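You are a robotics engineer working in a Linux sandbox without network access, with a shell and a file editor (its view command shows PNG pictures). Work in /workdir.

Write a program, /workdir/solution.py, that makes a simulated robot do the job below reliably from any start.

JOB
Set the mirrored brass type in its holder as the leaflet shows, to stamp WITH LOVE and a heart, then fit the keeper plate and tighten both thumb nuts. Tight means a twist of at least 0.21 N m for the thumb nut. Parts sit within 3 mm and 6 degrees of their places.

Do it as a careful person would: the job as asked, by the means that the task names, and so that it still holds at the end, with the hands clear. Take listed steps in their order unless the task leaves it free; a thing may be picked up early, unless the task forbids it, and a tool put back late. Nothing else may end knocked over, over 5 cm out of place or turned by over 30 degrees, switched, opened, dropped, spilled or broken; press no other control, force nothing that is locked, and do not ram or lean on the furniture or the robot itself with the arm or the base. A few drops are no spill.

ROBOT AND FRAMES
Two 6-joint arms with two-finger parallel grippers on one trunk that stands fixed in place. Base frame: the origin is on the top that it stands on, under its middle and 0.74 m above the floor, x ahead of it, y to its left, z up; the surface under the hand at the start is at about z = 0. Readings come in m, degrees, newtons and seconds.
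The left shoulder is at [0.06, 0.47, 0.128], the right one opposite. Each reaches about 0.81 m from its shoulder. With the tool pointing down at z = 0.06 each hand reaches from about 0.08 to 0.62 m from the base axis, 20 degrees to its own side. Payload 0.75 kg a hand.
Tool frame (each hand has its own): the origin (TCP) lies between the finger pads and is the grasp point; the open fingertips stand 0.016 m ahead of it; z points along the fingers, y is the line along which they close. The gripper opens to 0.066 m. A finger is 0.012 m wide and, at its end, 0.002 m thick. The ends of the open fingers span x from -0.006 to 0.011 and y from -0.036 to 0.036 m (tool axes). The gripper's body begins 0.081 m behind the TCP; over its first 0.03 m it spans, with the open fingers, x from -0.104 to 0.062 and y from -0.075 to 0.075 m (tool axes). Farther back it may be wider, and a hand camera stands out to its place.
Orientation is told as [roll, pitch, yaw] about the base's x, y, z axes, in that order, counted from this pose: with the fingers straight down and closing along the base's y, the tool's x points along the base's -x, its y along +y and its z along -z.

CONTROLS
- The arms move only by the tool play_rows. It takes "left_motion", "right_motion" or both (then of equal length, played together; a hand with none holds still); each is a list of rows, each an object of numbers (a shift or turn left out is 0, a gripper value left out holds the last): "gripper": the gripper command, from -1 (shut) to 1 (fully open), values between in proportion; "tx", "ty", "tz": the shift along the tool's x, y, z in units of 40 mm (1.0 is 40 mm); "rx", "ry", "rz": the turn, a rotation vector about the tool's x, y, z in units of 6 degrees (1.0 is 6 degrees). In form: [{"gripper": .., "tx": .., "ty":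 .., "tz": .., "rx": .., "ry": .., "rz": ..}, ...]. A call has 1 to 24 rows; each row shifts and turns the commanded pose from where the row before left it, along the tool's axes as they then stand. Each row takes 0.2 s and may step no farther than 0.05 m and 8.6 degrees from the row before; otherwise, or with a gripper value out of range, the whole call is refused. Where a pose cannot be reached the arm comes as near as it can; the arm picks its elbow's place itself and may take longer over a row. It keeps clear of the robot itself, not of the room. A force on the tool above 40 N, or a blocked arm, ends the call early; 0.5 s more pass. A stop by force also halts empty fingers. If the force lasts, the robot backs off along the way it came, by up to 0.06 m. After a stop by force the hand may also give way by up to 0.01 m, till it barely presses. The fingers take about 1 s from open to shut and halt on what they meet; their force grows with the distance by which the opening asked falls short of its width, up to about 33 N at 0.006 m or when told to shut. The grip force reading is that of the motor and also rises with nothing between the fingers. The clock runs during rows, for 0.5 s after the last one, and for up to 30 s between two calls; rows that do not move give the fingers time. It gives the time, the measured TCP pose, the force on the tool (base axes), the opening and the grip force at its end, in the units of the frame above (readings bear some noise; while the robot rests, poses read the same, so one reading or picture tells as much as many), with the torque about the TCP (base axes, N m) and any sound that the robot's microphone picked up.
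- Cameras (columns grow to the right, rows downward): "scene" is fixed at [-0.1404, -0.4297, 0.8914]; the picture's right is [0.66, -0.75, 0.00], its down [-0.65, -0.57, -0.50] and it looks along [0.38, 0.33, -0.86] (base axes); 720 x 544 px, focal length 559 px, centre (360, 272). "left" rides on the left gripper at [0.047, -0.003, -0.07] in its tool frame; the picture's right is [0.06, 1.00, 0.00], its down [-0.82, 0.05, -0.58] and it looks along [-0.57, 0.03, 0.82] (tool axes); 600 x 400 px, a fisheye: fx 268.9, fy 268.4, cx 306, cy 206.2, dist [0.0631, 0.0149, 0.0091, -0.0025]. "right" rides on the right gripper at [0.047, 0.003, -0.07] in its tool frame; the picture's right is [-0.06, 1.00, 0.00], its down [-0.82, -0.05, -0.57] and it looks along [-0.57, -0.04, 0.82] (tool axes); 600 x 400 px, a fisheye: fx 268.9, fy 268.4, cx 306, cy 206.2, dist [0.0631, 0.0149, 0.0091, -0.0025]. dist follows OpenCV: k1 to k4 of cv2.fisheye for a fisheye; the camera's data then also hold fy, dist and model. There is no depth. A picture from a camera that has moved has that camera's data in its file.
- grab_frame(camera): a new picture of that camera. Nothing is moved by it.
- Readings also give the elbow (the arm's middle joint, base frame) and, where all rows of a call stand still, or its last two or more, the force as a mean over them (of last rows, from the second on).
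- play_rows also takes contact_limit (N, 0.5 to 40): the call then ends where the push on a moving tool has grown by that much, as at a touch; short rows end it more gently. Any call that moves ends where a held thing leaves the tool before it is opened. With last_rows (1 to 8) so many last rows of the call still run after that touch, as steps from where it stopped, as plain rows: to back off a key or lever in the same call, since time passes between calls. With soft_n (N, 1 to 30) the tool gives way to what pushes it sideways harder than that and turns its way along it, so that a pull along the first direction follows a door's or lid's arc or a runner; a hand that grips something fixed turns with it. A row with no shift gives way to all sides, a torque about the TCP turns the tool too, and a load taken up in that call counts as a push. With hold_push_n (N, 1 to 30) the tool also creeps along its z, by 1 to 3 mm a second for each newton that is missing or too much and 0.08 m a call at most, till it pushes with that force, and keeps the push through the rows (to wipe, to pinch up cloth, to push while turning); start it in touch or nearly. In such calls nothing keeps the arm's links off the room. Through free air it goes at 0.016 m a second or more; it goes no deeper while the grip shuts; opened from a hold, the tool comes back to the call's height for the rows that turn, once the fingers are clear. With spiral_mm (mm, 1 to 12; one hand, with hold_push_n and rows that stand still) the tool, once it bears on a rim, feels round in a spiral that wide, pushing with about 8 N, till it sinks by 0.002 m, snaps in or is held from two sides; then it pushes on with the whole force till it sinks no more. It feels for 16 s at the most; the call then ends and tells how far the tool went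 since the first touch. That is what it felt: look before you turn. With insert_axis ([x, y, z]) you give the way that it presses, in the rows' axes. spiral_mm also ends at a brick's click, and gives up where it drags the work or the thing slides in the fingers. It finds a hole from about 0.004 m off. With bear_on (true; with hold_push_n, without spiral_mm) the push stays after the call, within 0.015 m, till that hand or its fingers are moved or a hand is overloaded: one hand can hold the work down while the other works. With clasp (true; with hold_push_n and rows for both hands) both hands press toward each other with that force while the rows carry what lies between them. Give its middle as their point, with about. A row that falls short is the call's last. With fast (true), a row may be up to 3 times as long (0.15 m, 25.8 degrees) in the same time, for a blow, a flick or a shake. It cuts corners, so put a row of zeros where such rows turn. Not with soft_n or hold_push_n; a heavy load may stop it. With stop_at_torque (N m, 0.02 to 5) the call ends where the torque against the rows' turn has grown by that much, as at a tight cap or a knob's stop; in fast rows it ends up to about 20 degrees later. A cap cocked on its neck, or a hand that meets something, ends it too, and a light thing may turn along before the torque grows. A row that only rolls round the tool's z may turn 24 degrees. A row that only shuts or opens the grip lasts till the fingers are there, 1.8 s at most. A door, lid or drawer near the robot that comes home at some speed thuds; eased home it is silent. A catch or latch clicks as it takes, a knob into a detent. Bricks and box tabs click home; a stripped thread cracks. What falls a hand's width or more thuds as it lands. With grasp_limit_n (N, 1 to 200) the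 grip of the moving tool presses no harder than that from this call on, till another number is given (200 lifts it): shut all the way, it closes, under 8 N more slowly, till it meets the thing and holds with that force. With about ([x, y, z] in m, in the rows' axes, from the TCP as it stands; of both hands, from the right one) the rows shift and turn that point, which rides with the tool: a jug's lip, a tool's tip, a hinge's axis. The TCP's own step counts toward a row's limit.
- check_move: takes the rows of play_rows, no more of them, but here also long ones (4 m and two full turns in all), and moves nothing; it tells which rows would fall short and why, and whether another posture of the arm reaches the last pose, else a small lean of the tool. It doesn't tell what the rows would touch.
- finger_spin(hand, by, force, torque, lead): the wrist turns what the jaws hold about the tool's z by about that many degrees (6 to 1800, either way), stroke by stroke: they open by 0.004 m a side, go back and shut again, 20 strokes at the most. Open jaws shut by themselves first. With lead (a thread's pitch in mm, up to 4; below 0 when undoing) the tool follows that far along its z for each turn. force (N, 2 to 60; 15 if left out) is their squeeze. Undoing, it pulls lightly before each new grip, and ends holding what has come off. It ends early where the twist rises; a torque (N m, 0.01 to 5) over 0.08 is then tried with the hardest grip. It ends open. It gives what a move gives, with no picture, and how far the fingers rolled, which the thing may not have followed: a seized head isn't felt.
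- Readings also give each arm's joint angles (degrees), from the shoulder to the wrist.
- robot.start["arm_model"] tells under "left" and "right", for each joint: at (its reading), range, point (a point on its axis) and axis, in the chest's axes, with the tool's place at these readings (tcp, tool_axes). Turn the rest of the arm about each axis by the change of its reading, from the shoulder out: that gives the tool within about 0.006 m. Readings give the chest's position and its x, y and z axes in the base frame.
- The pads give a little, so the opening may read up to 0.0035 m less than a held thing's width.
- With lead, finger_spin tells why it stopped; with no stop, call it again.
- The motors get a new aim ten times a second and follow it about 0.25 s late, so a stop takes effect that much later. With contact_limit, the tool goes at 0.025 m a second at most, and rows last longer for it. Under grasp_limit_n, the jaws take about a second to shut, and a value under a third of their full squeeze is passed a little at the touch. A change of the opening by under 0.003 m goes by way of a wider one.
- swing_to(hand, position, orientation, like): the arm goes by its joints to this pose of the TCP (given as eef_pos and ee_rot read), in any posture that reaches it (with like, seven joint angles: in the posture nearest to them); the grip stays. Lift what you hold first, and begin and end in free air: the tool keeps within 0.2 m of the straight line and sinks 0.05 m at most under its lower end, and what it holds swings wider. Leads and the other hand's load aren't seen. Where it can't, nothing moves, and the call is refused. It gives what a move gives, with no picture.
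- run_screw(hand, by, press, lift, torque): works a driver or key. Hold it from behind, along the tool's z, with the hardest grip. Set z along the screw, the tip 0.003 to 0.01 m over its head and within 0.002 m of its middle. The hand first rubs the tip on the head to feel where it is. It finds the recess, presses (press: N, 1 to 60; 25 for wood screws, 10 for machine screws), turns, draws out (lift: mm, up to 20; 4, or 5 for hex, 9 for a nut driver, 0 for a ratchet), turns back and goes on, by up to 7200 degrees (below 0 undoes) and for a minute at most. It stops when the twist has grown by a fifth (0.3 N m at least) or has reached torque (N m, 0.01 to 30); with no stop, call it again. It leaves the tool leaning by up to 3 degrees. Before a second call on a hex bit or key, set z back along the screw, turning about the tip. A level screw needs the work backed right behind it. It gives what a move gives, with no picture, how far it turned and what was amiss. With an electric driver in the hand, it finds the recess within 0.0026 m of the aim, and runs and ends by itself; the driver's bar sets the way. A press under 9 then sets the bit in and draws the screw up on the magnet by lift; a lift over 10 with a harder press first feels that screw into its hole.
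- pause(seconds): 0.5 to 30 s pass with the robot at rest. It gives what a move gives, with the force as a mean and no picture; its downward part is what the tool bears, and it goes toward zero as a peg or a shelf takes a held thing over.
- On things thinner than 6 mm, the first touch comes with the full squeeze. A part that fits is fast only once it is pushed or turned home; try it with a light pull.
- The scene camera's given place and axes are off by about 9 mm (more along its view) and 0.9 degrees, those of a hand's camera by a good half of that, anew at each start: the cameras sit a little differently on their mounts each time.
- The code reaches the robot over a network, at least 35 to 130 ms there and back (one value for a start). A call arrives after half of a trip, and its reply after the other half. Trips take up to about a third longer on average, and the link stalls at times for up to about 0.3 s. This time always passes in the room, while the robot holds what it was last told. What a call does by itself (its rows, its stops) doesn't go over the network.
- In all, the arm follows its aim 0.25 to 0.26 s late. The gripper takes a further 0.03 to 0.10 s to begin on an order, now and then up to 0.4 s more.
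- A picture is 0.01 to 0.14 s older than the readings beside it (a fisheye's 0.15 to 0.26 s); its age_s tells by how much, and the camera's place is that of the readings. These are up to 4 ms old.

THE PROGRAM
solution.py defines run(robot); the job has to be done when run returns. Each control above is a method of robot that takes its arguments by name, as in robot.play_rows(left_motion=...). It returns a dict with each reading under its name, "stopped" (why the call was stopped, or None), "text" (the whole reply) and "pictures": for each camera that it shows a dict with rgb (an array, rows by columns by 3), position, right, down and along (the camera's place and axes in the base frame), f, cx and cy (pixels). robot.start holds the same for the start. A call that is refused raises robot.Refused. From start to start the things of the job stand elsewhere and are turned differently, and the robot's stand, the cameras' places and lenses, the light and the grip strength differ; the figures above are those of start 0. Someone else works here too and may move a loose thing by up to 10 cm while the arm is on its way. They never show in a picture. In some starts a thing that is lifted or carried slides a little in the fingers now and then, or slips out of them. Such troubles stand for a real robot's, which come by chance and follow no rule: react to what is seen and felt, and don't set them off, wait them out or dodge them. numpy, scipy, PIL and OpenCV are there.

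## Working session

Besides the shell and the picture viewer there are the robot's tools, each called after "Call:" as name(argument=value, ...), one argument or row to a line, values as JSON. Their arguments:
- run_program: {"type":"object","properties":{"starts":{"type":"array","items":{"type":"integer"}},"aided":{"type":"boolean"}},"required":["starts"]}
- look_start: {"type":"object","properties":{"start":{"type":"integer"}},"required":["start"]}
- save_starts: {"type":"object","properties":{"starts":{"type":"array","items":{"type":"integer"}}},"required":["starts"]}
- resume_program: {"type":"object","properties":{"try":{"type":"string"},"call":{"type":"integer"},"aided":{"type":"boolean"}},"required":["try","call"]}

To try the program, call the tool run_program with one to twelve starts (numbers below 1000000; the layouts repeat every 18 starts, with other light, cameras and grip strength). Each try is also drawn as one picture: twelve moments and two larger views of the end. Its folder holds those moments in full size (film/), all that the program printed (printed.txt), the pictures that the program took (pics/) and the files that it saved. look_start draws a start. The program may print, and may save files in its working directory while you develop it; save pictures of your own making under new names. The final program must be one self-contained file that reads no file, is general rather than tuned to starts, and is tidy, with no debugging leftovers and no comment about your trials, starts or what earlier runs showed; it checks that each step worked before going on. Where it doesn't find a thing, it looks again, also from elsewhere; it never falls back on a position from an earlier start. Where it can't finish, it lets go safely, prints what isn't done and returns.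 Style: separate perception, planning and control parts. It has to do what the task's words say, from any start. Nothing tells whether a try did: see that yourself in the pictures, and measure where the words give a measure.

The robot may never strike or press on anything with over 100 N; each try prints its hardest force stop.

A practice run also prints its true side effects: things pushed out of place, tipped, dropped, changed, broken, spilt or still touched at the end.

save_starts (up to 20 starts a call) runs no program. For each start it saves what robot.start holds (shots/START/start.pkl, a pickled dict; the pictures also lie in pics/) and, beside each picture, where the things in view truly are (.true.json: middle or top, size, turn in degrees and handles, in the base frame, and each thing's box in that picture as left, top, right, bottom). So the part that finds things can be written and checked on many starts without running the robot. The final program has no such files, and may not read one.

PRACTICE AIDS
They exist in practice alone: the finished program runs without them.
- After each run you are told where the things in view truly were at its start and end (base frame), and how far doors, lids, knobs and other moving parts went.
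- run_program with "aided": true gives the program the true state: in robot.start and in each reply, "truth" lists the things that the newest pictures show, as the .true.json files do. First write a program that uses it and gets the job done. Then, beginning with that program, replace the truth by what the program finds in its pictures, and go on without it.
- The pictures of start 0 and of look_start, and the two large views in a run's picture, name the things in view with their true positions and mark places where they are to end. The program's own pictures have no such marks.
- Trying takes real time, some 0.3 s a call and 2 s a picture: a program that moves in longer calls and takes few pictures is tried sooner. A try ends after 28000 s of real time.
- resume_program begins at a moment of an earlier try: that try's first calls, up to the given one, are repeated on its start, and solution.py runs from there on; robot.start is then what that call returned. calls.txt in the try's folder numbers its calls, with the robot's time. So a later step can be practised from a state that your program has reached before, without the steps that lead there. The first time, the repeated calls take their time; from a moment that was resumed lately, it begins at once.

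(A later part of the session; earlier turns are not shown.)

View /tmp/m0.png

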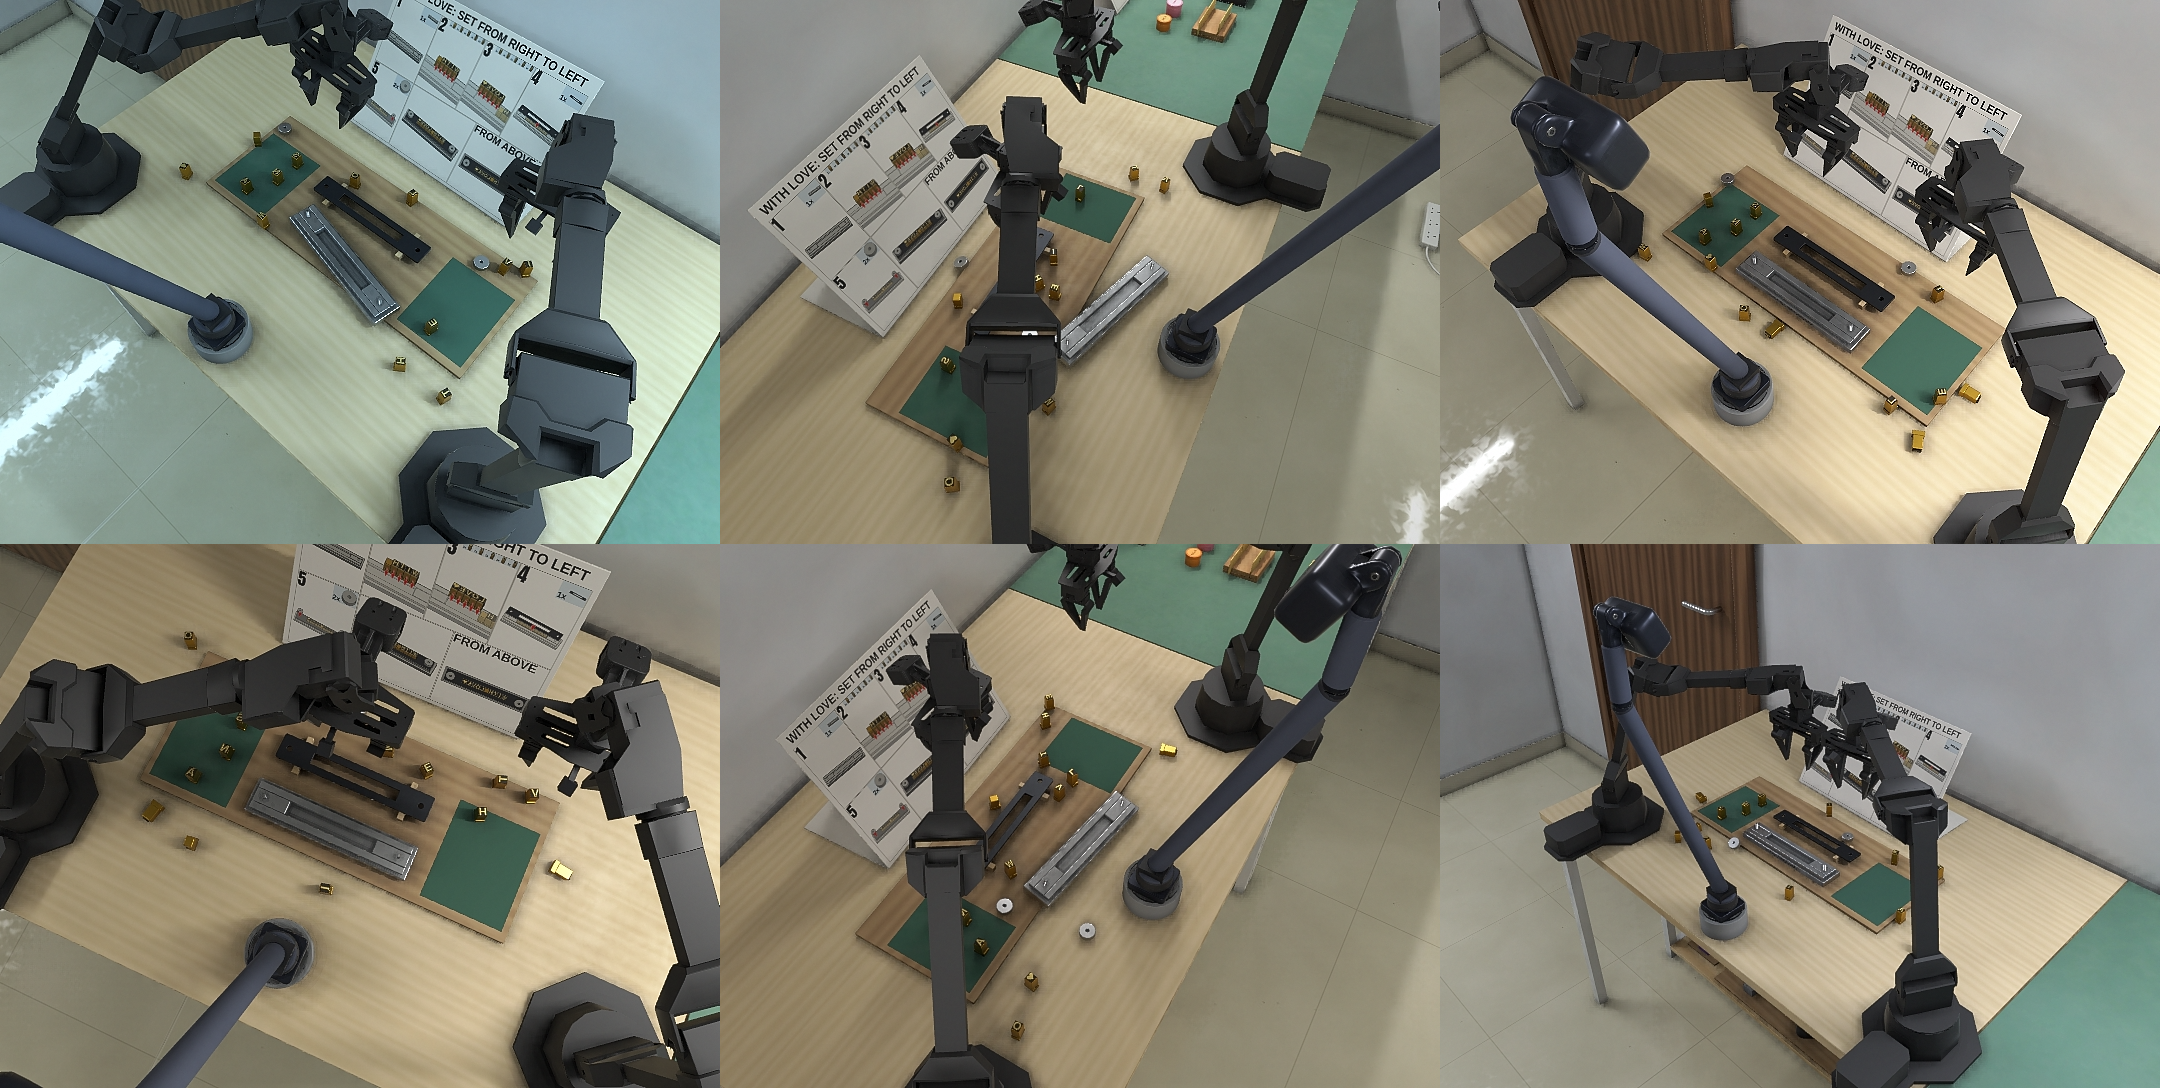

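View /tmp/m1.png

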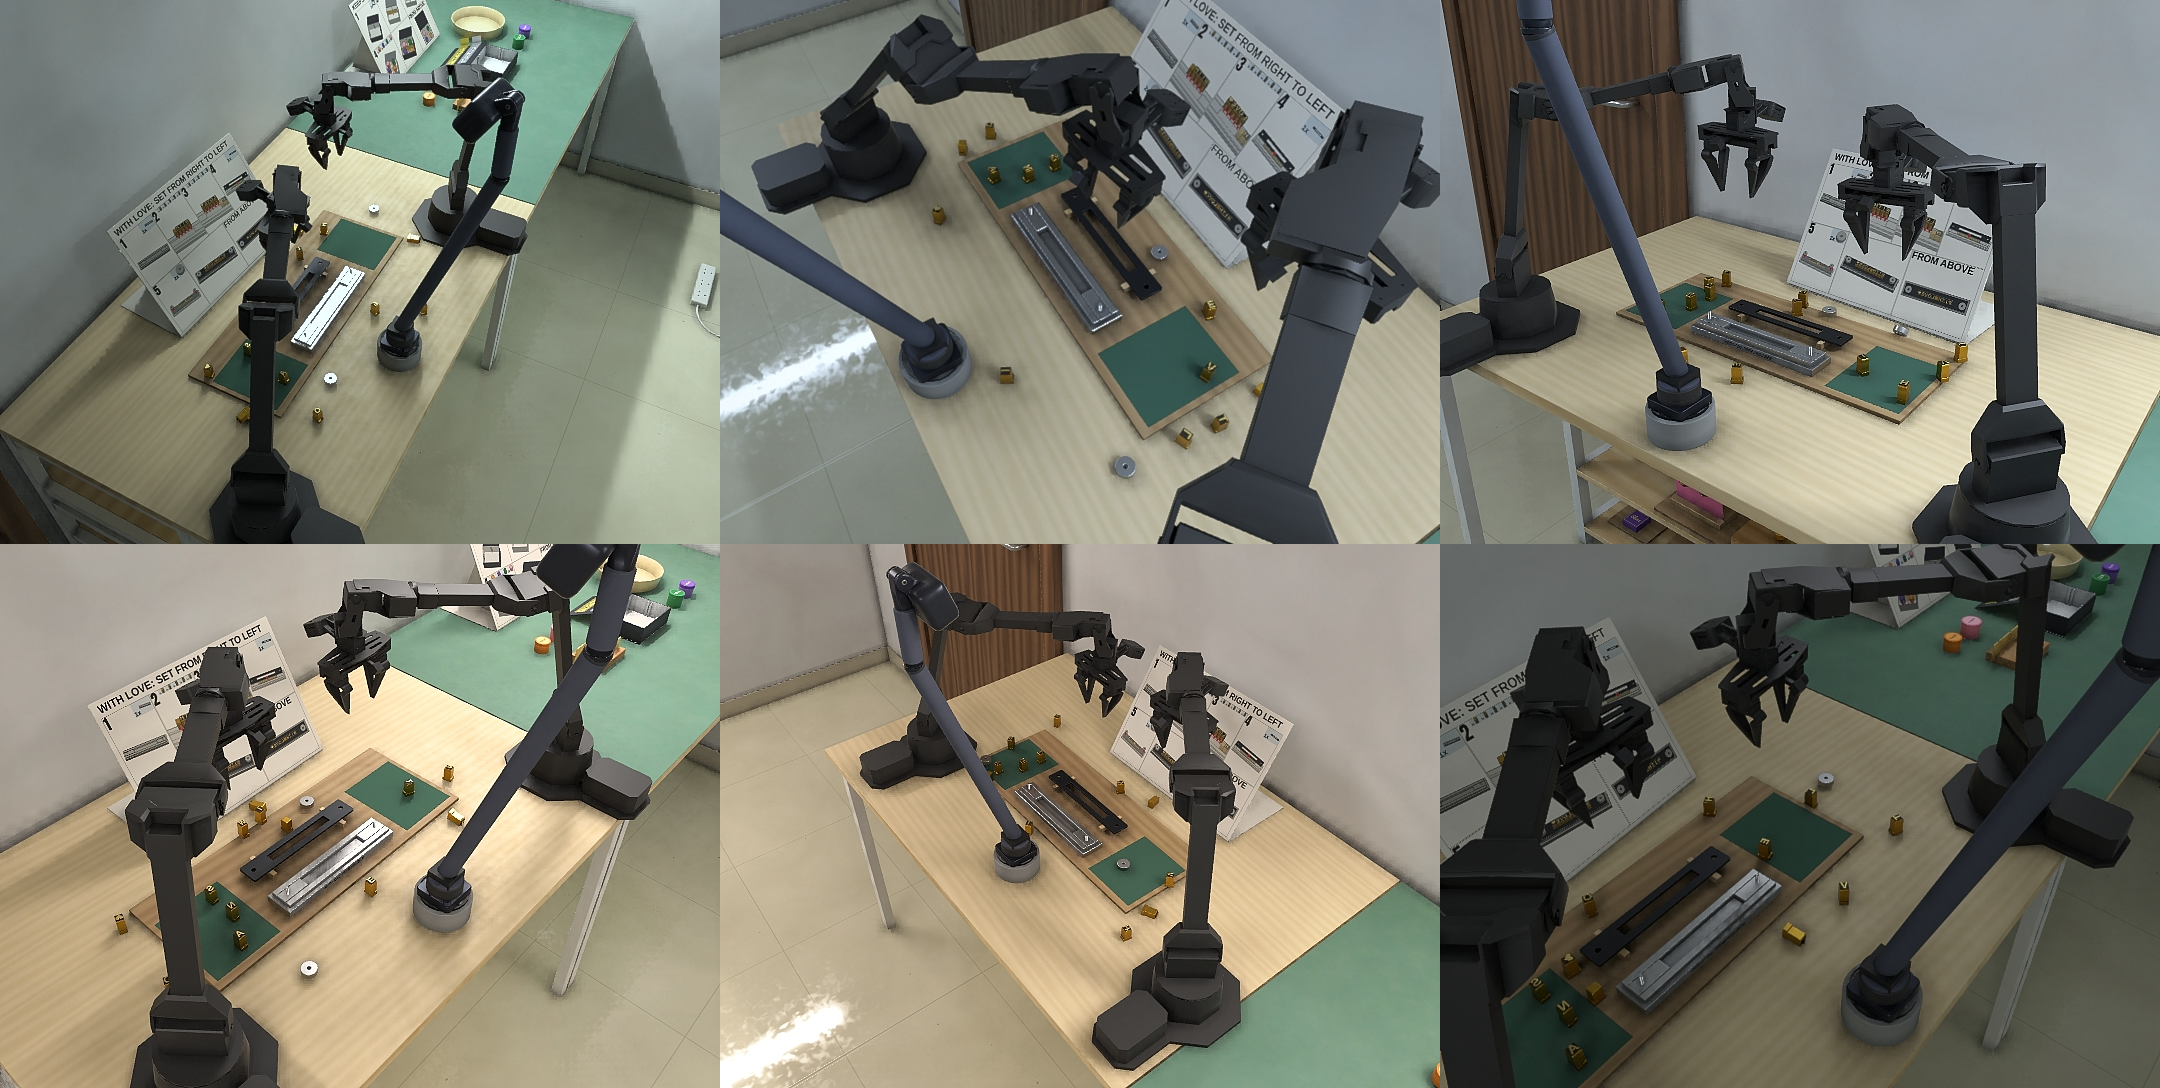

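View /tmp/m2.png

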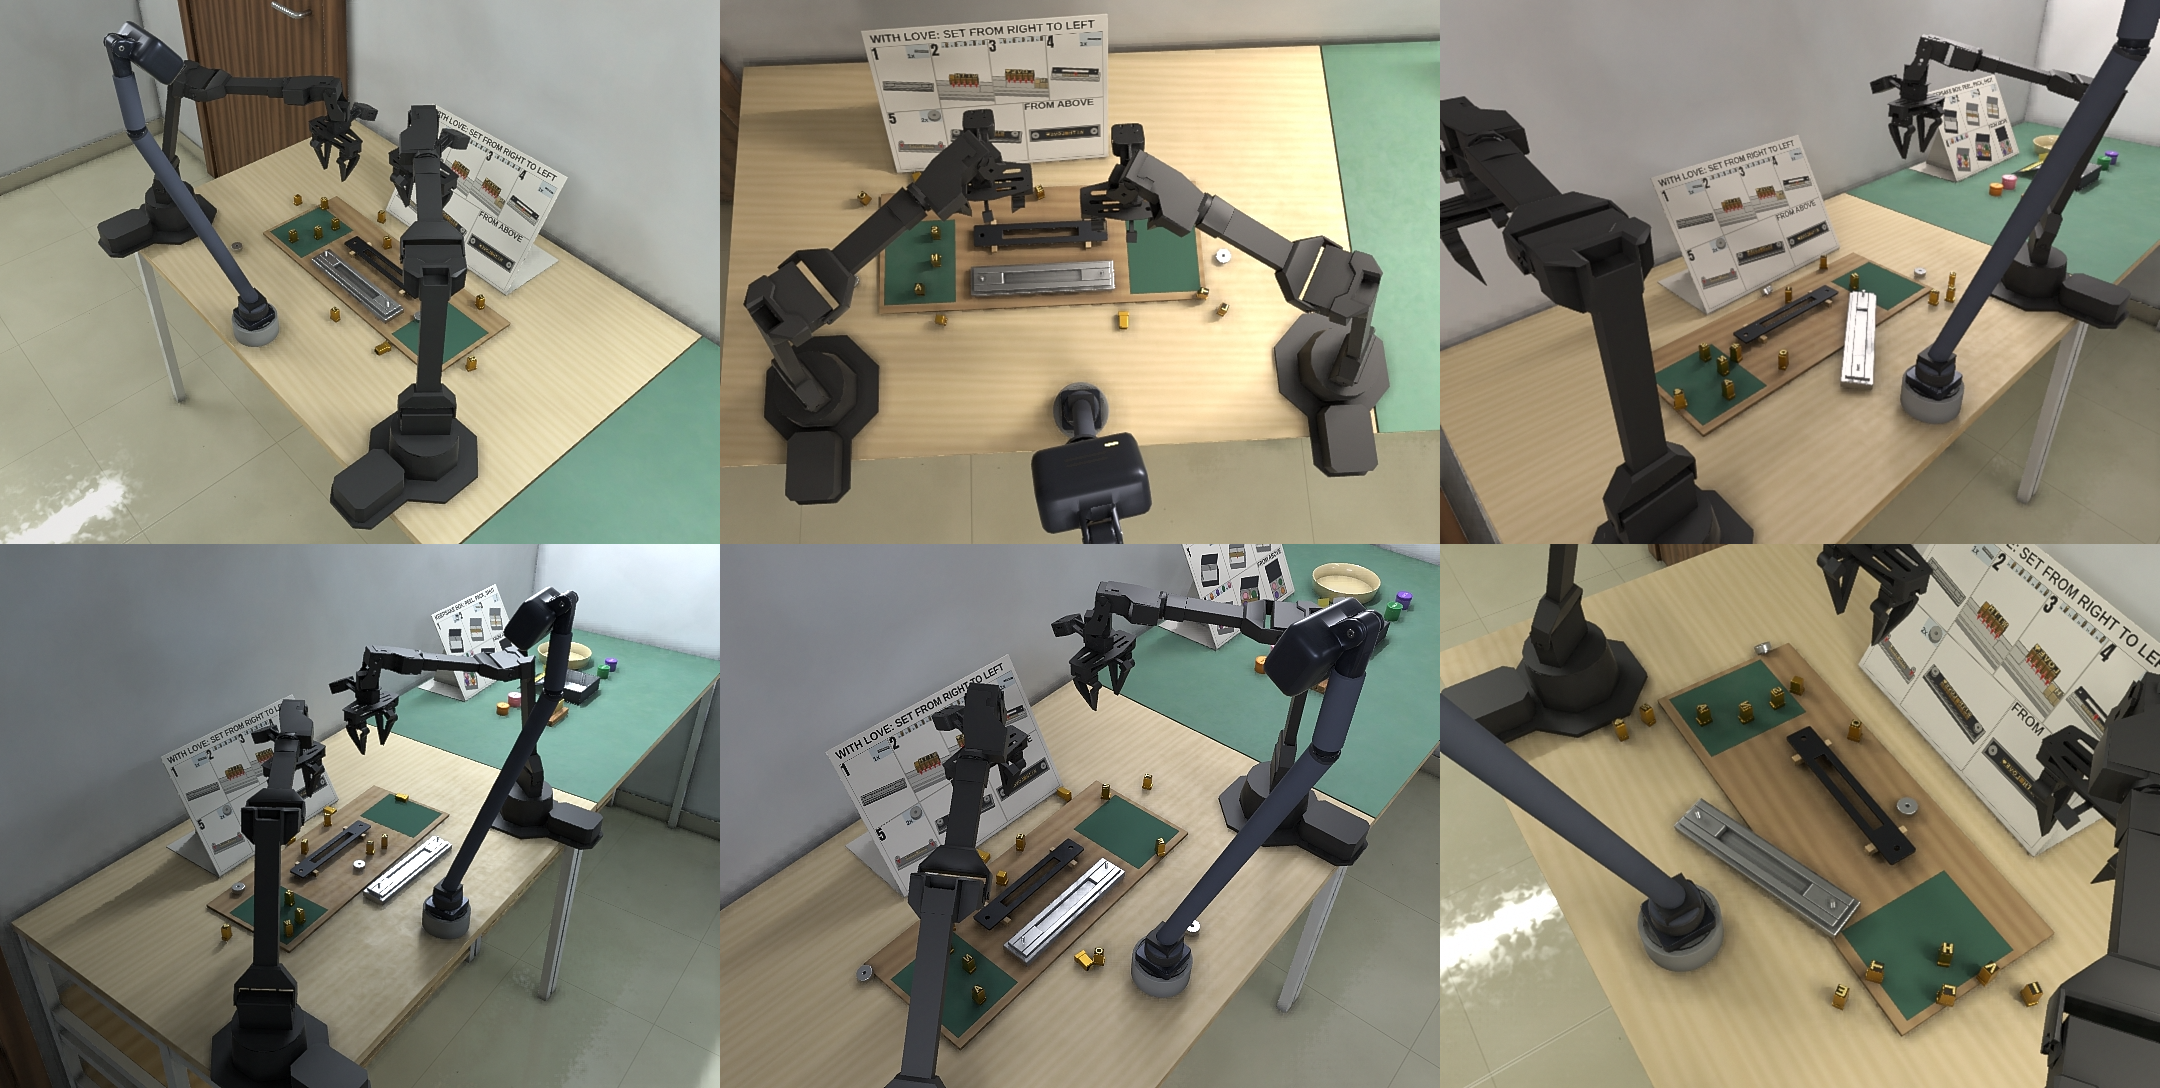

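Call:
look_start(
  start=3,
)

```text
t: 0.0
left_eef_pos: [0.2872, 0.0283, 0.2593]
left_ee_rot: [1.1, 0.6, -0.3]
left_contact_force: [-0.5, 0.5, -0.4]
left_ft_torque: [-0.01, -0.02, 0.01]
left_gripper_width: 0.066
left_gripper_force: 0.0
left_joint angles: [62.8, 37.8, 0.0, 26.4, 0.0, 117.1, 62.4]
left_elbow: [0.1668, 0.2633, 0.3266]
right_eef_pos: [0.3449, -0.2357, 0.262]
right_ee_rot: [-0.8, 0.9, 0.2]
right_contact_force: [0.3, -0.8, -0.7]
right_ft_torque: [0.01, -0.02, 0.03]
right_gripper_width: 0.066
right_gripper_force: 0.0
right_joint angles: [39.4, 3.1, 0.0, 79.8, 0.0, 98.4, 39.2]
right_elbow: [0.1188, -0.4201, 0.426]
chest position: [0.0002, 0.0, 0.1279]
chest axes: [[1.0, 0.0, 0.0], [0.0, 1.0, 0.0], [0.0, 0.0, 1.0]]
pictures: runs/002_start3/pics/000_scene.png, runs/002_start3/pics/000_right.png, runs/002_start3/pics/000_left.png
```

View /workdir/runs/002_start3/pics/000_scene.png

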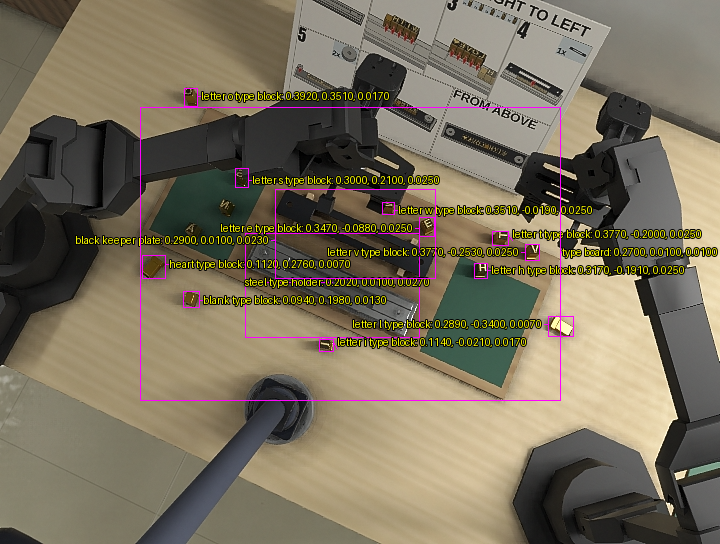

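```bash
cd /workdir; python3 -c "
import cv2,numpy as np
a=cv2.imread('shots/13/pics/000_scene.png')[0:200,130:400]
b=cv2.imread('shots/17/pics/000_scene.png')[0:300,400:720]
cv2.imwrite('/tmp/a.png',np.hstack([cv2.resize(a,(1215,900),interpolation=cv2.INTER_CUBIC),cv2.resize(b,(960,900),interpolation=cv2.INTER_CUBIC)]))
"; cat shots/14/pics/000_scene.true.json | head -c 1500; grep -h -o '"name": "type[^}]*}' shots/*/pics/*.true.json | sort | uniq | head -40
```

```text
{"time_s": 0.0, "things": [{"name": "steel type holder", "centre": [0.191, -0.04, 0.026], "size": [0.27, 0.056, 0.038], "yaw": -51.0, "tilt": 4, "foot_top_z": [0.0, 0.053], "box": [400, 290, 436, 390]}, {"name": "letter w type block", "centre": [0.308, 0.171, 0.025], "size": [0.014, 0.02, 0.034], "yaw": 107.0, "tilt": 0, "foot_top_z": [0.008, 0.042], "box": [289, 344, 303, 364]}, {"name": "letter i type block", "centre": [0.386, -0.032, 0.025], "size": [0.014, 0.02, 0.034], "yaw": 41.0, "tilt": 0, "foot_top_z": [0.008, 0.042], "box": [345, 287, 353, 304]}, {"name": "letter t type block", "centre": [0.171, -0.256, 0.017], "size": [0.014, 0.02, 0.034], "yaw": -79.0, "tilt": 0, "foot_top_z": [0.0, 0.034], "box": [488, 289, 500, 306]}, {"name": "letter h type block", "centre": [0.325, -0.174, 0.025], "size": [0.014, 0.02, 0.034], "yaw": -108.0, "tilt": 0, "foot_top_z": [0.008, 0.042], "box": [409, 273, 419, 290]}, {"name": "blank type block", "centre": [0.435, 0.284, 0.021], "size": [0.014, 0.02, 0.026], "yaw": 38.0, "tilt": 0, "foot_top_z": [0.008, 0.034]}, {"name": "letter l type block", "centre": [0.435, -0.189, 0.025], "size": [0.014, 0.02, 0.034], "yaw": -46.0, "tilt": 0, "foot_top_z": [0.008, 0.042], "box": [379, 255, 388, 269]}, {"name": "letter o type block", "centre": [0.233, 0.121, 0.025], "size":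 [0.014, 0.02, 0.034], "yaw": 28.0, "tilt": 0, "foot_top_z": [0.008, 0.042], "box": [338, 350, 349, 371]}, {"name": "letter v type block", "centre": [0.153, -0.292, 0.017], "si"name": "type board", "centre": [0.22, 0.06, 0.01], "size": [0.62, 0.24, 0.02], "yaw": -90.0, "tilt": 0, "foot_top_z": [0.0, 0.02], "box": [-32, -89, 604, 142]}
"name": "type board", "centre": [0.22, 0.06, 0.01], "size": [0.62, 0.24, 0.02], "yaw": -90.0, "tilt": 0, "foot_top_z": [0.0, 0.02], "box": [149, -113, 644, 141]}
"name": "type board", "centre": [0.22, 0.06, 0.01], "size": [0.62, 0.24, 0.02], "yaw": -90.0, "tilt": 0, "foot_top_z": [0.0, 0.02], "box": [259, 185, 469, 370]}
"name": "type board", "centre": [0.27, -0.04, 0.01], "size": [0.62, 0.24, 0.02], "yaw": -90.0, "tilt": 0, "foot_top_z": [0.0, 0.02], "box": [-34, -69, 608, 176]}
"name": "type board", "centre": [0.27, -0.04, 0.01], "size": [0.62, 0.24, 0.02], "yaw": -90.0, "tilt": 0, "foot_top_z": [0.0, 0.02], "box": [188, 210, 404, 418]}
"name": "type board", "centre": [0.27, -0.04, 0.01], "size": [0.62, 0.24, 0.02], "yaw": -90.0, "tilt": 0, "foot_top_z": [0.0, 0.02], "box": [216, -132, 646, 162]}
"name": "type board", "centre": [0.27, 0.01, 0.01], "size": [0.62, 0.24, 0.02], "yaw": -90.0, "tilt": 0, "foot_top_z": [0.0, 0.02], "box": [-33, -82, 622, 160]}
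"name": "type board", "centre": [0.27, 0.01, 0.01], "size": [0.62, 0.24, 0.02], "yaw": -90.0, "tilt": 0, "foot_top_z": [0.0, 0.02], "box": [-33, -86, 612, 156]}
"name": "type board", "centre": [0.27, 0.01, 0.01], "size": [0.62, 0.24, 0.02], "yaw": -90.0, "tilt": 0, "foot_top_z": [0.0, 0.02], "box": [13, -14, 590, 176]}
"name": "type board", "centre": [0.27, 0.01, 0.01], "size": [0.62, 0.24, 0.02], "yaw": -90.0, "tilt": 0, "foot_top_z": [0.0, 0.02], "box": [135, 163, 432, 460]}
"name": "type board", "centre": [0.27, 0.01, 0.01], "size": [0.62, 0.24, 0.02], "yaw": -90.0, "tilt": 0, "foot_top_z": [0.0, 0.02], "box": [140, 107, 560, 400]}
"name": "type board", "centre": [0.27, 0.01, 0.01], "size": [0.62, 0.24, 0.02], "yaw": -90.0, "tilt": 0, "foot_top_z": [0.0, 0.02], "box": [144, 236, 468, 507]}
"name": "type board", "centre": [0.27, 0.01, 0.01], "size": [0.62, 0.24, 0.02], "yaw": -90.0, "tilt": 0, "foot_top_z": [0.0, 0.02], "box": [218, -102, 645, 153]}
"name": "type board", "centre": [0.27, 0.01, 0.01], "size": [0.62, 0.24, 0.02], "yaw": -90.0, "tilt": 0, "foot_top_z": [0.0, 0.02], "box": [271, -131, 644, 146]}
"name": "type board", "centre": [0.27, 0.01, 0.01], "size": [0.62, 0.24, 0.02], "yaw": -90.0, "tilt": 0, "foot_top_z": [0.0, 0.02], "box": [295, -49, 646, 172]}
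"name": "type board", "centre": [0.27, 0.06, 0.01], "size": [0.62, 0.24, 0.02], "yaw": -90.0, "tilt": 0, "foot_top_z": [0.0, 0.02], "box": [-7, -58, 560, 174]}
"name": "type board", "centre": [0.27, 0.06, 0.01], "size": [0.62, 0.24, 0.02], "yaw": -90.0, "tilt": 0, "foot_top_z": [0.0, 0.02], "box": [217, 99, 615, 493]}
"name": "type board", "centre": [0.27, 0.06, 0.01], "size": [0.62, 0.24, 0.02], "yaw": -90.0, "tilt": 0, "foot_top_z": [0.0, 0.02], "box": [272, -122, 645, 158]}
"name": "type board", "centre": [0.272, 0.052, 0.01], "size": [0.62, 0.24, 0.02], "yaw": -90.0, "tilt": 0, "foot_top_z": [0.0, 0.02], "box": [-34, -92, 560, 176]}
"name": "type board", "centre": [0.272, 0.052, 0.01], "size": [0.62, 0.24, 0.02], "yaw": -90.0, "tilt": 0, "foot_top_z": [0.0, 0.02], "box": [157, -110, 647, 188]}
"name": "type board", "centre": [0.272, 0.052, 0.01], "size": [0.62, 0.24, 0.02], "yaw": -90.0, "tilt": 0, "foot_top_z": [0.0, 0.02], "box": [222, 165, 565, 427]}
"name": "type board", "centre": [0.32, 0.01, 0.01], "size": [0.62, 0.24, 0.02], "yaw": -90.0, "tilt": 0, "foot_top_z": [0.0, 0.02], "box": [145, 167, 425, 468]}
"name": "type board", "centre": [0.32, 0.01, 0.01], "size": [0.62, 0.24, 0.02], "yaw": -90.0, "tilt": 0, "foot_top_z": [0.0, 0.02], "box": [269, -37, 647, 190]}
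"name": "type board", "centre": [0.32, 0.01, 0.01], "size": [0.62, 0.24, 0.02], "yaw": -90.0, "tilt": 0, "foot_top_z": [0.0, 0.02], "box": [4, 18, 576, 204]}
"name": "type board", "centre": [0.32, 0.06, 0.01], "size": [0.62, 0.24, 0.02], "yaw": -90.0, "tilt": 0, "foot_top_z": [0.0, 0.02], "box": [-16, -30, 550, 203]}
"name": "type board", "centre": [0.32, 0.06, 0.01], "size": [0.62, 0.24, 0.02], "yaw": -90.0, "tilt": 0, "foot_top_z": [0.0, 0.02], "box": [-30, -34, 592, 187]}
"name": "type board", "centre": [0.32, 0.06, 0.01], "size": [0.62, 0.24, 0.02], "yaw": -90.0, "tilt": 0, "foot_top_z": [0.0, 0.02], "box": [154, 2, 630, 205]}
"name": "type board", "centre": [0.32, 0.06, 0.01], "size": [0.62, 0.24, 0.02], "yaw": -90.0, "tilt": 0, "foot_top_z": [0.0, 0.02], "box": [159, 181, 486, 314]}
"name": "type board", "centre": [0.32, 0.06, 0.01], "size": [0.62, 0.24, 0.02], "yaw": -90.0, "tilt": 0, "foot_top_z": [0.0, 0.02], "box": [16, -3, 550, 191]}
"name": "type board", "centre": [0.32, 0.06, 0.01], "size": [0.62, 0.24, 0.02], "yaw": -90.0, "tilt": 0, "foot_top_z": [0.0, 0.02], "box": [183, -6, 647, 206]}
"name": "type board", "centre": [0.32, 0.06, 0.01], "size": [0.62, 0.24, 0.02], "yaw": -90.0, "tilt": 0, "foot_top_z": [0.0, 0.02], "box": [195, -31, 647, 204]}
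"name": "type board", "centre": [0.32, 0.06, 0.01], "size": [0.62, 0.24, 0.02], "yaw": -90.0, "tilt": 0, "foot_top_z": [0.0, 0.02], "box": [238, 118, 552, 440]}
"name": "type board", "centre": [0.32, 0.06, 0.01], "size": [0.62, 0.24, 0.02], "yaw": -90.0, "tilt": 0, "foot_top_z": [0.0, 0.02], "box": [250, 232, 505, 391]}
"name": "type board", "centre": [0.32, 0.06, 0.01], "size": [0.62, 0.24, 0.02], "yaw": -90.0, "tilt": 0, "foot_top_z": [0.0, 0.02], "box": [335, -19, 647, 181]}
"name": "type board", "centre": [0.32, 0.06, 0.01], "size": [0.62, 0.24, 0.02], "yaw": -90.0, "tilt": 0, "foot_top_z": [0.0, 0.02], "box": [57, -16, 590, 228]}
"name": "type board", "centre": [0.32, 0.06, 0.01], "size": [0.62, 0.24, 0.02], "yaw": -90.0, "tilt": 0, "foot_top_z": [0.0, 0.02], "box": [61, 232, 424, 544]}
"name": "type leaflet", "centre": [0.528, -0.016, 0.133], "size": [0.42, 0.193, 0.265], "yaw": -87.0, "tilt": 0, "foot_top_z": [0.0, 0.265], "box": [336, 169, 626, 408]}
"name": "type leaflet", "centre": [0.528, -0.016, 0.133], "size": [0.42, 0.193, 0.265], "yaw": -87.0, "tilt": 0, "foot_top_z": [0.0, 0.265], "box": [50, 160, 503, 442]}
"name": "type leaflet", "centre": [0.528, -0.016, 0.133], "size": [0.42, 0.193, 0.265], "yaw": -87.0, "tilt": 0, "foot_top_z": [0.0, 0.265], "box": [56, 45, 291, 325]}
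"name": "type leaflet", "centre": [0.538, -0.036, 0.133], "size": [0.42, 0.193, 0.265], "yaw": -93.0, "tilt": 0, "foot_top_z": [0.0, 0.265], "box": [106, 110, 344, 354]}
```

View /tmp/a.png

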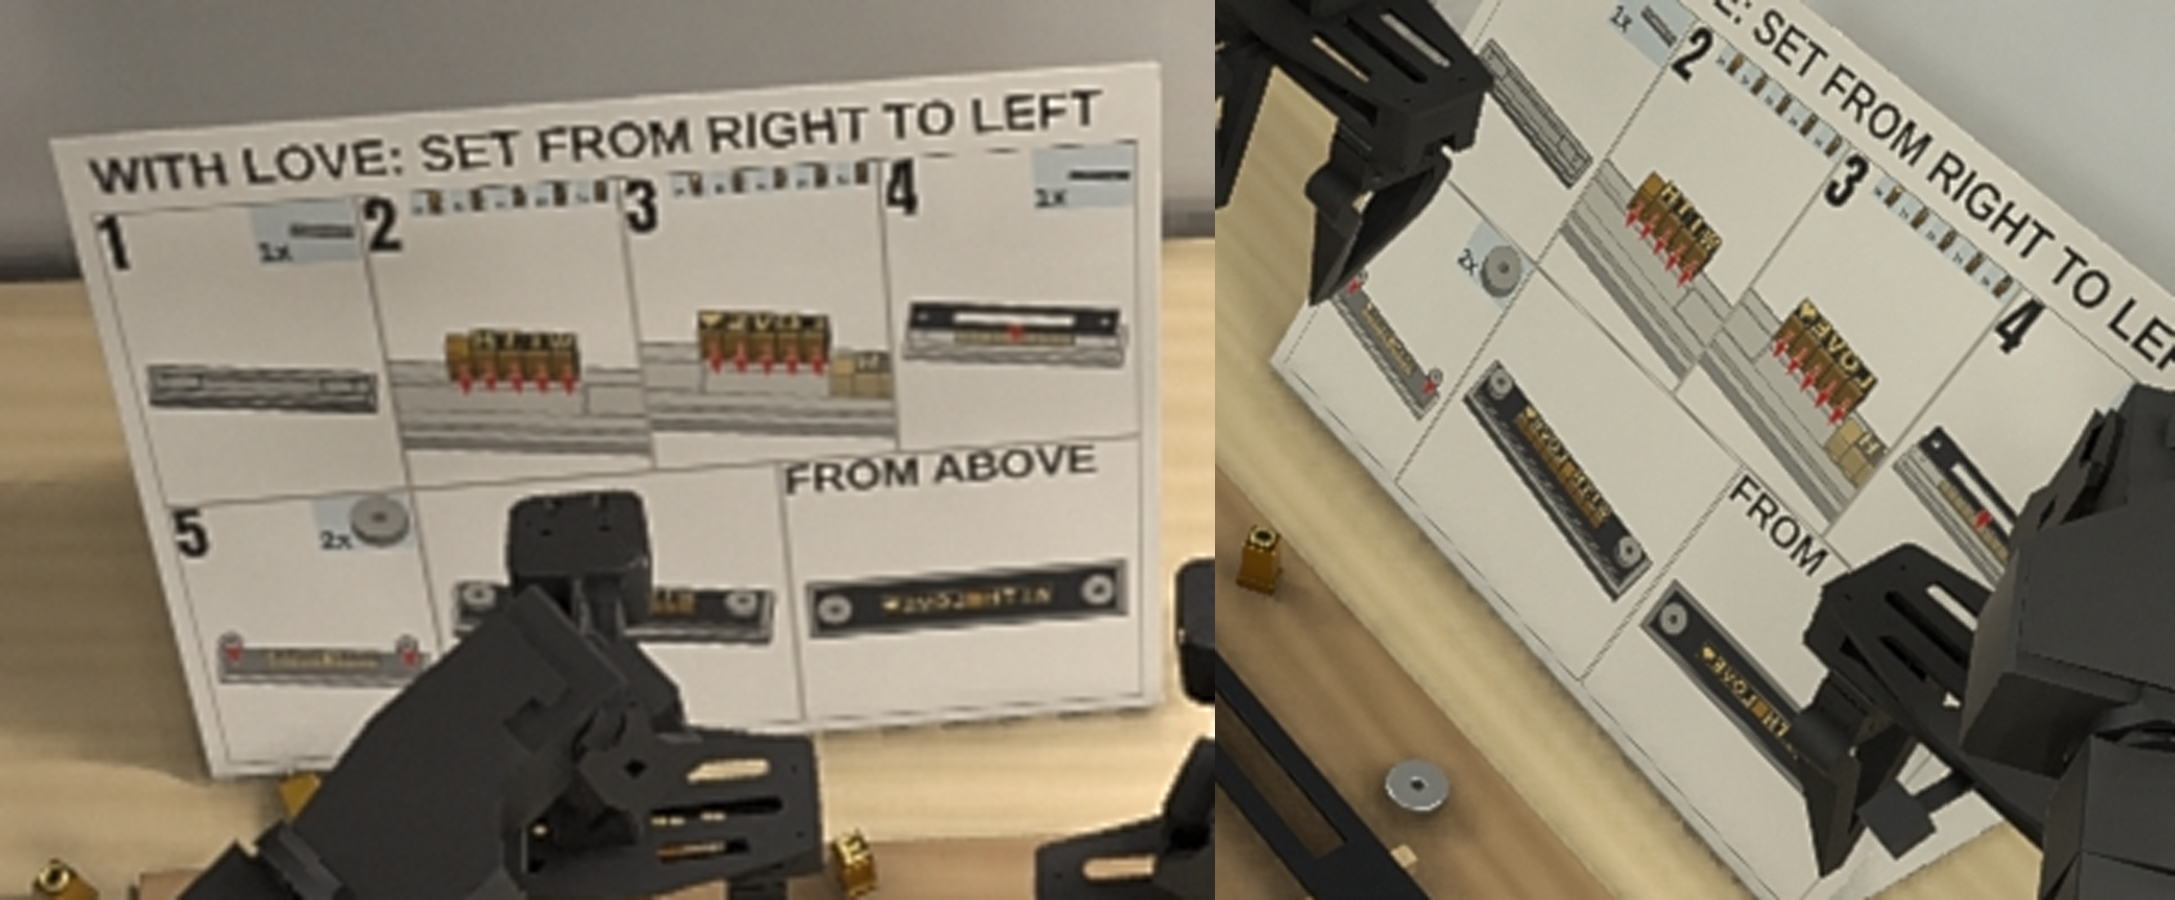

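```bash
mkdir -p /workdir/dev; cd /workdir; cat > dev/base0.py <<'EOF'
import numpy as np, pickle, time, os, sys
from scipy.spatial.transform import Rotation as Rot
R0=np.diag([-1.,1.,-1.])
def rpy2R(r): return Rot.from_euler('xyz',r,degrees=True).as_matrix()@R0
def R2rpy(R): return Rot.from_matrix(R@R0).as_euler('xyz',degrees=True)
def brief(r,h): return f"t={r['t']} pos={r[h+'_eef_pos']} rot={r[h+'_ee_rot']} F={r[h+'_contact_force']} w={r[h+'_gripper_width']} gf={r[h+'_gripper_force']} q={r[h+'_joint angles']} stop={r['stopped']}"
def rows_to(p0,Ra,p1,Rb,step=0.04,astep=8,grip=None):
    rv=Rot.from_matrix(Ra.T@Rb).as_rotvec()
    n=int(max(1,np.ceil(np.linalg.norm(p1-p0)/step),np.ceil(np.degrees(np.linalg.norm(rv))/astep)))
    rows=[];R=Ra.copy()
    for i in range(n):
        d=R.T@((p1-p0)/n)/0.04; r=np.degrees(rv/n)/6
        row=dict(tx=d[0],ty=d[1],tz=d[2],rx=r[0],ry=r[1],rz=r[2])
        row={k:float(v) for k,v in row.items()}
        if grip is not None: row['gripper']=grip
        rows.append(row); R=R@Rot.from_rotvec(rv/n).as_matrix()
    return rows
EOF
cat dev/base0.py > solution.py; cat >> solution.py <<'EOF'
def run(robot):
    print(os.getcwd(), os.listdir('.'), os.cpu_count(), sys.version)
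    print([a for a in dir(robot) if not a.startswith('_')])
    st={'r':robot.start}
    print(robot.start.get('truth'))
    log=[]
    def go(h,p,rpy,grip=None,**kw):
        r=st['r']
        rows=rows_to(np.array(r[h+'_eef_pos']),rpy2R(r[h+'_ee_rot']),np.array(p),rpy2R(rpy),grip=grip)
        t0=time.time()
        for i in range(0,len(rows),24):
            r=robot.play_rows(**{h+'_motion':rows[i:i+24]},**kw)
        st['r']=r
        print('go',h,p,rpy,'->',brief(r,h),'pics',list(r.get('pictures',{})),round(time.time()-t0,2))
        return r
    def pic(h):
        t0=time.time()
        r=robot.grab_frame(camera=h); log.append(r); print('pic',round(time.time()-t0,2))
        return r
    r=go('left',[0.30,0.0,0.22],[0,0,0]); print(r['text']); print(r.keys())
    r=pic('left'); print(r['text']); print(r.keys())
    go('left',[0.36,-0.03,0.22],[0,-45,0]); pic('left')
    go('left',[0.38,0.05,0.18],[0,-35,0]); pic('left')
    go('left',[0.38,-0.10,0.18],[0,-35,0]); pic('left')
    go('left',[0.24,-0.06,0.14],[0,0,0]); pic('left')
    go('left',[0.24,-0.06,0.12],[0,30,0]); pic('left')
    go('left',[0.24,-0.06,0.08],[0,0,0]); pic('left')
    go('left',[0.25,0.02,0.08],[0,0,0]); pic('left')
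    go('left',[0.24,-0.04,0.10],[0,0,-104]); pic('left')
    go('left',[0.22,-0.12,0.08],[0,0,-104]); pic('left')
    go('left',[0.34,0.04,0.10],[0,0,-90]); pic('left')
    go('left',[0.34,0.0,0.09],[0,0,0]); pic('left')
    go('left',[0.31,0.16,0.08],[0,0,0]); pic('left')
    go('left',[0.40,0.24,0.07],[0,0,0]); pic('left')
    go('left',[0.40,0.24,0.07],[0,0,0],grip=-1); robot.pause(seconds=1); pic('left')
    pickle.dump(log,open('log.pkl','wb'))
EOF
```

```text
(no output)
```

Call:
run_program(
  starts=[0],
  aided=true,
)

```text
start 0: the program ran to its end; ended at 27 s after 31 calls; force stops 0; side effects: none; picture: runs/003_start0/film.png
truly, at the start (base frame, m): steel type holder middle [0.237, -0.061, 0.027], turned -104.0 degrees; letter w type block middle [0.203, 0.108, 0.025], turned 180.0 degrees; letter i type block middle [0.437, -0.322, 0.025], turned -43.0 degrees; letter t type block middle [0.157, -0.349, 0.017], turned 71.0 degrees; letter h type block middle [0.152, -0.262, 0.017], turned -146.0 degrees; blank type block middle [0.34, 0.264, 0.021], turned 135.0 degrees; letter l type block middle [0.428, -0.071, 0.025], turned -99.0 degrees; letter o type block middle [0.387, 0.039, 0.025], turned 15.0 degrees; letter v type block middle [0.416, -0.291, 0.025], turned -92.0 degrees; letter e type block middle [0.236, -0.262, 0.025], turned -105.0 degrees; heart type block middle [0.19, 0.315, 0.017], turned 110.0 degrees; black keeper plate middle [0.34, -0.04, 0.023], turned -90.0 degrees; thumb nut middle [0.4, 0.244, 0.015], turned 180.0 degrees; thumb nut middle [0.398, -0.253, 0.015], turned -21.0 degrees; letter s type block middle [0.35, 0.16, 0.025], turned -90.0 degrees; letter n type block middle [0.295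, 0.16, 0.025], turned -90.0 degrees
truly, at the end (base frame, m): steel type holder middle [0.237, -0.061, 0.027], turned -104.0 degrees; letter w type block middle [0.203, 0.108, 0.025], turned 180.0 degrees; letter i type block middle [0.437, -0.322, 0.025], turned -43.0 degrees; letter t type block middle [0.157, -0.349, 0.017], turned 71.0 degrees; letter h type block middle [0.152, -0.262, 0.017], turned -146.0 degrees; blank type block middle [0.34, 0.264, 0.021], turned 135.0 degrees; letter l type block middle [0.428, -0.071, 0.025], turned -99.0 degrees; letter o type block middle [0.387, 0.039, 0.025], turned 15.0 degrees; letter v type block middle [0.416, -0.291, 0.025], turned -92.0 degrees; letter e type block middle [0.236, -0.262, 0.025], turned -105.0 degrees; heart type block middle [0.19, 0.315, 0.017], turned 110.0 degrees; black keeper plate middle [0.34, -0.04, 0.023], turned -90.0 degrees; thumb nut middle [0.4, 0.244, 0.015], turned 180.0 degrees; thumb nut middle [0.398, -0.253, 0.015], turned -21.0 degrees; letter s type block middle [0.35, 0.16, 0.025], turned -90.0 degrees; letter n type block middle [0.295, 0.16, 0.025], turned -90.0 degrees
 0.18] [0, -35, 0] -> t=5.9 pos=[0.3775, -0.0578, 0.1843] rot=[-0.3, -35.1, 0.1] F=[-1.5, 2.1, -0.6] w=0.066 gf=0.0 q=[68.9, 55.8, 0.0, 14.7, -32.4, 94.3, 61.9] stop=None pics [] 1.05
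pic 1.58
go left [0.24, -0.06, 0.14] [0, 0, 0] -> t=7.8 pos=[0.2417, -0.0633, 0.1327] rot=[-0.1, -0.5, -0.3] F=[1.9, -6.8, 1.3] w=0.066 gf=0.1 q=[71.3, 50.1, 0.0, 28.8, -0.4, 100.9, 70.9] stop=None pics [] 1.82
pic 1.43
go left [0.24, -0.06, 0.12] [0, 30, 0] -> t=9.1 pos=[0.2381, -0.0576, 0.1349] rot=[-0.4, 11.0, -0.5] F=[-2.3, 4.0, -0.1] w=0.066 gf=0.0 q=[67.7, 55.5, 0.0, 18.6, 11.0, 109.5, 70.5] stop=None pics [] 1.14
pic 1.43
go left [0.24, -0.06, 0.08] [0, 0, 0] -> t=10.2 pos=[0.239, -0.0593, 0.0682] rot=[1.5, 0.8, -0.3] F=[2.4, -8.0, 0.6] w=0.066 gf=0.1 q=[71.2, 48.8, 0.0, 43.8, 0.3, 89.1, 70.8] stop=None pics [] 0.91
pic 1.45
go left [0.25, 0.02, 0.08] [0, 0, 0] -> t=11.4 pos=[0.2514, 0.0176, 0.0832] rot=[-1.0, -0.4, 0.7] F=[1.3, -4.8, -0.7] w=0.066 gf=0.1 q=[67.1, 29.1, 0.0, 76.0, 0.0, 73.9, 67.7] stop=None pics [] 1.06
pic 1.61
go left [0.24, -0.04, 0.1] [0, 0, -104] -> t=14.9 pos=[0.2401, -0.0355, 0.1075] rot=[0.5, -0.3, -103.5] F=[-1.7, 6.7, -0.6] w=0.066 gf=0.0 q=[70.5, 39.1, 0.0, 54.0, -0.3, 86.4, -33.0] stop=None pics [] 2.28
pic 2.85
go left [0.22, -0.12, 0.08] [0, 0, -104] -> t=16.2 pos=[0.2256, -0.0894, 0.0935] rot=[0.5, -0.2, -104.8] F=[-0.8, 3.0, -0.3] w=0.066 gf=0.0 q=[73.6, 59.7, 0.0, 17.7, -0.4, 102.1, -31.3] stop=None pics [] 0.71
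pic 1.42
go left [0.34, 0.04, 0.1] [0, 0, -90] -> t=17.9 pos=[0.3404, 0.0404, 0.0899] rot=[-0.8, 0.7, -89.4] F=[3.4, -4.7, -0.4] w=0.066 gf=0.0 q=[56.8, 35.0, 0.0, 64.5, 0.3, 81.5, -32.7] stop=None pics [] 1.3
pic 1.62
go left [0.34, 0.0, 0.09] [0, 0, 0] -> t=21.2 pos=[0.34, 0.0033, 0.0961] rot=[-0.6, 0.0, -0.4] F=[-3.9, 5.2, -0.2] w=0.066 gf=0.0 q=[58.9, 41.5, 0.0, 51.9, 0.3, 86.2, 58.4] stop=None pics [] 3.2
pic 1.48
go left [0.31, 0.16, 0.08] [0, 0, 0] -> t=22.8 pos=[0.3094, 0.1546, 0.0783] rot=[-0.1, 0.1, 0.5] F=[2.9, -3.5, -1.5] w=0.066 gf=0.1 q=[51.6, 14.0, 0.0, 101.0, 0.1, 65.0, 52.0] stop=None pics [] 1.22
pic 1.41
go left [0.4, 0.24, 0.07] [0, 0, 0] -> t=24.3 pos=[0.3965, 0.2444, 0.0721] rot=[-0.5, 0.2, -0.2] F=[-3.3, 2.0, 0.6] w=0.066 gf=0.1 q=[33.6, 14.9, 0.0, 100.9, 0.6, 64.1, 33.1] stop=None pics [] 1.06
pic 1.54
go left [0.4, 0.24, 0.07] [0, 0, 0] -> t=25.6 pos=[0.4013, 0.2403, 0.0698] rot=[0.1, -0.1, -0.1] F=[-2.8, 2.5, 1.0] w=0.0 gf=25.7 q=[34.0, 16.2, 0.0, 99.4, -0.1, 64.3, 33.8] stop=None pics [] 1.25
pic 1.3
```

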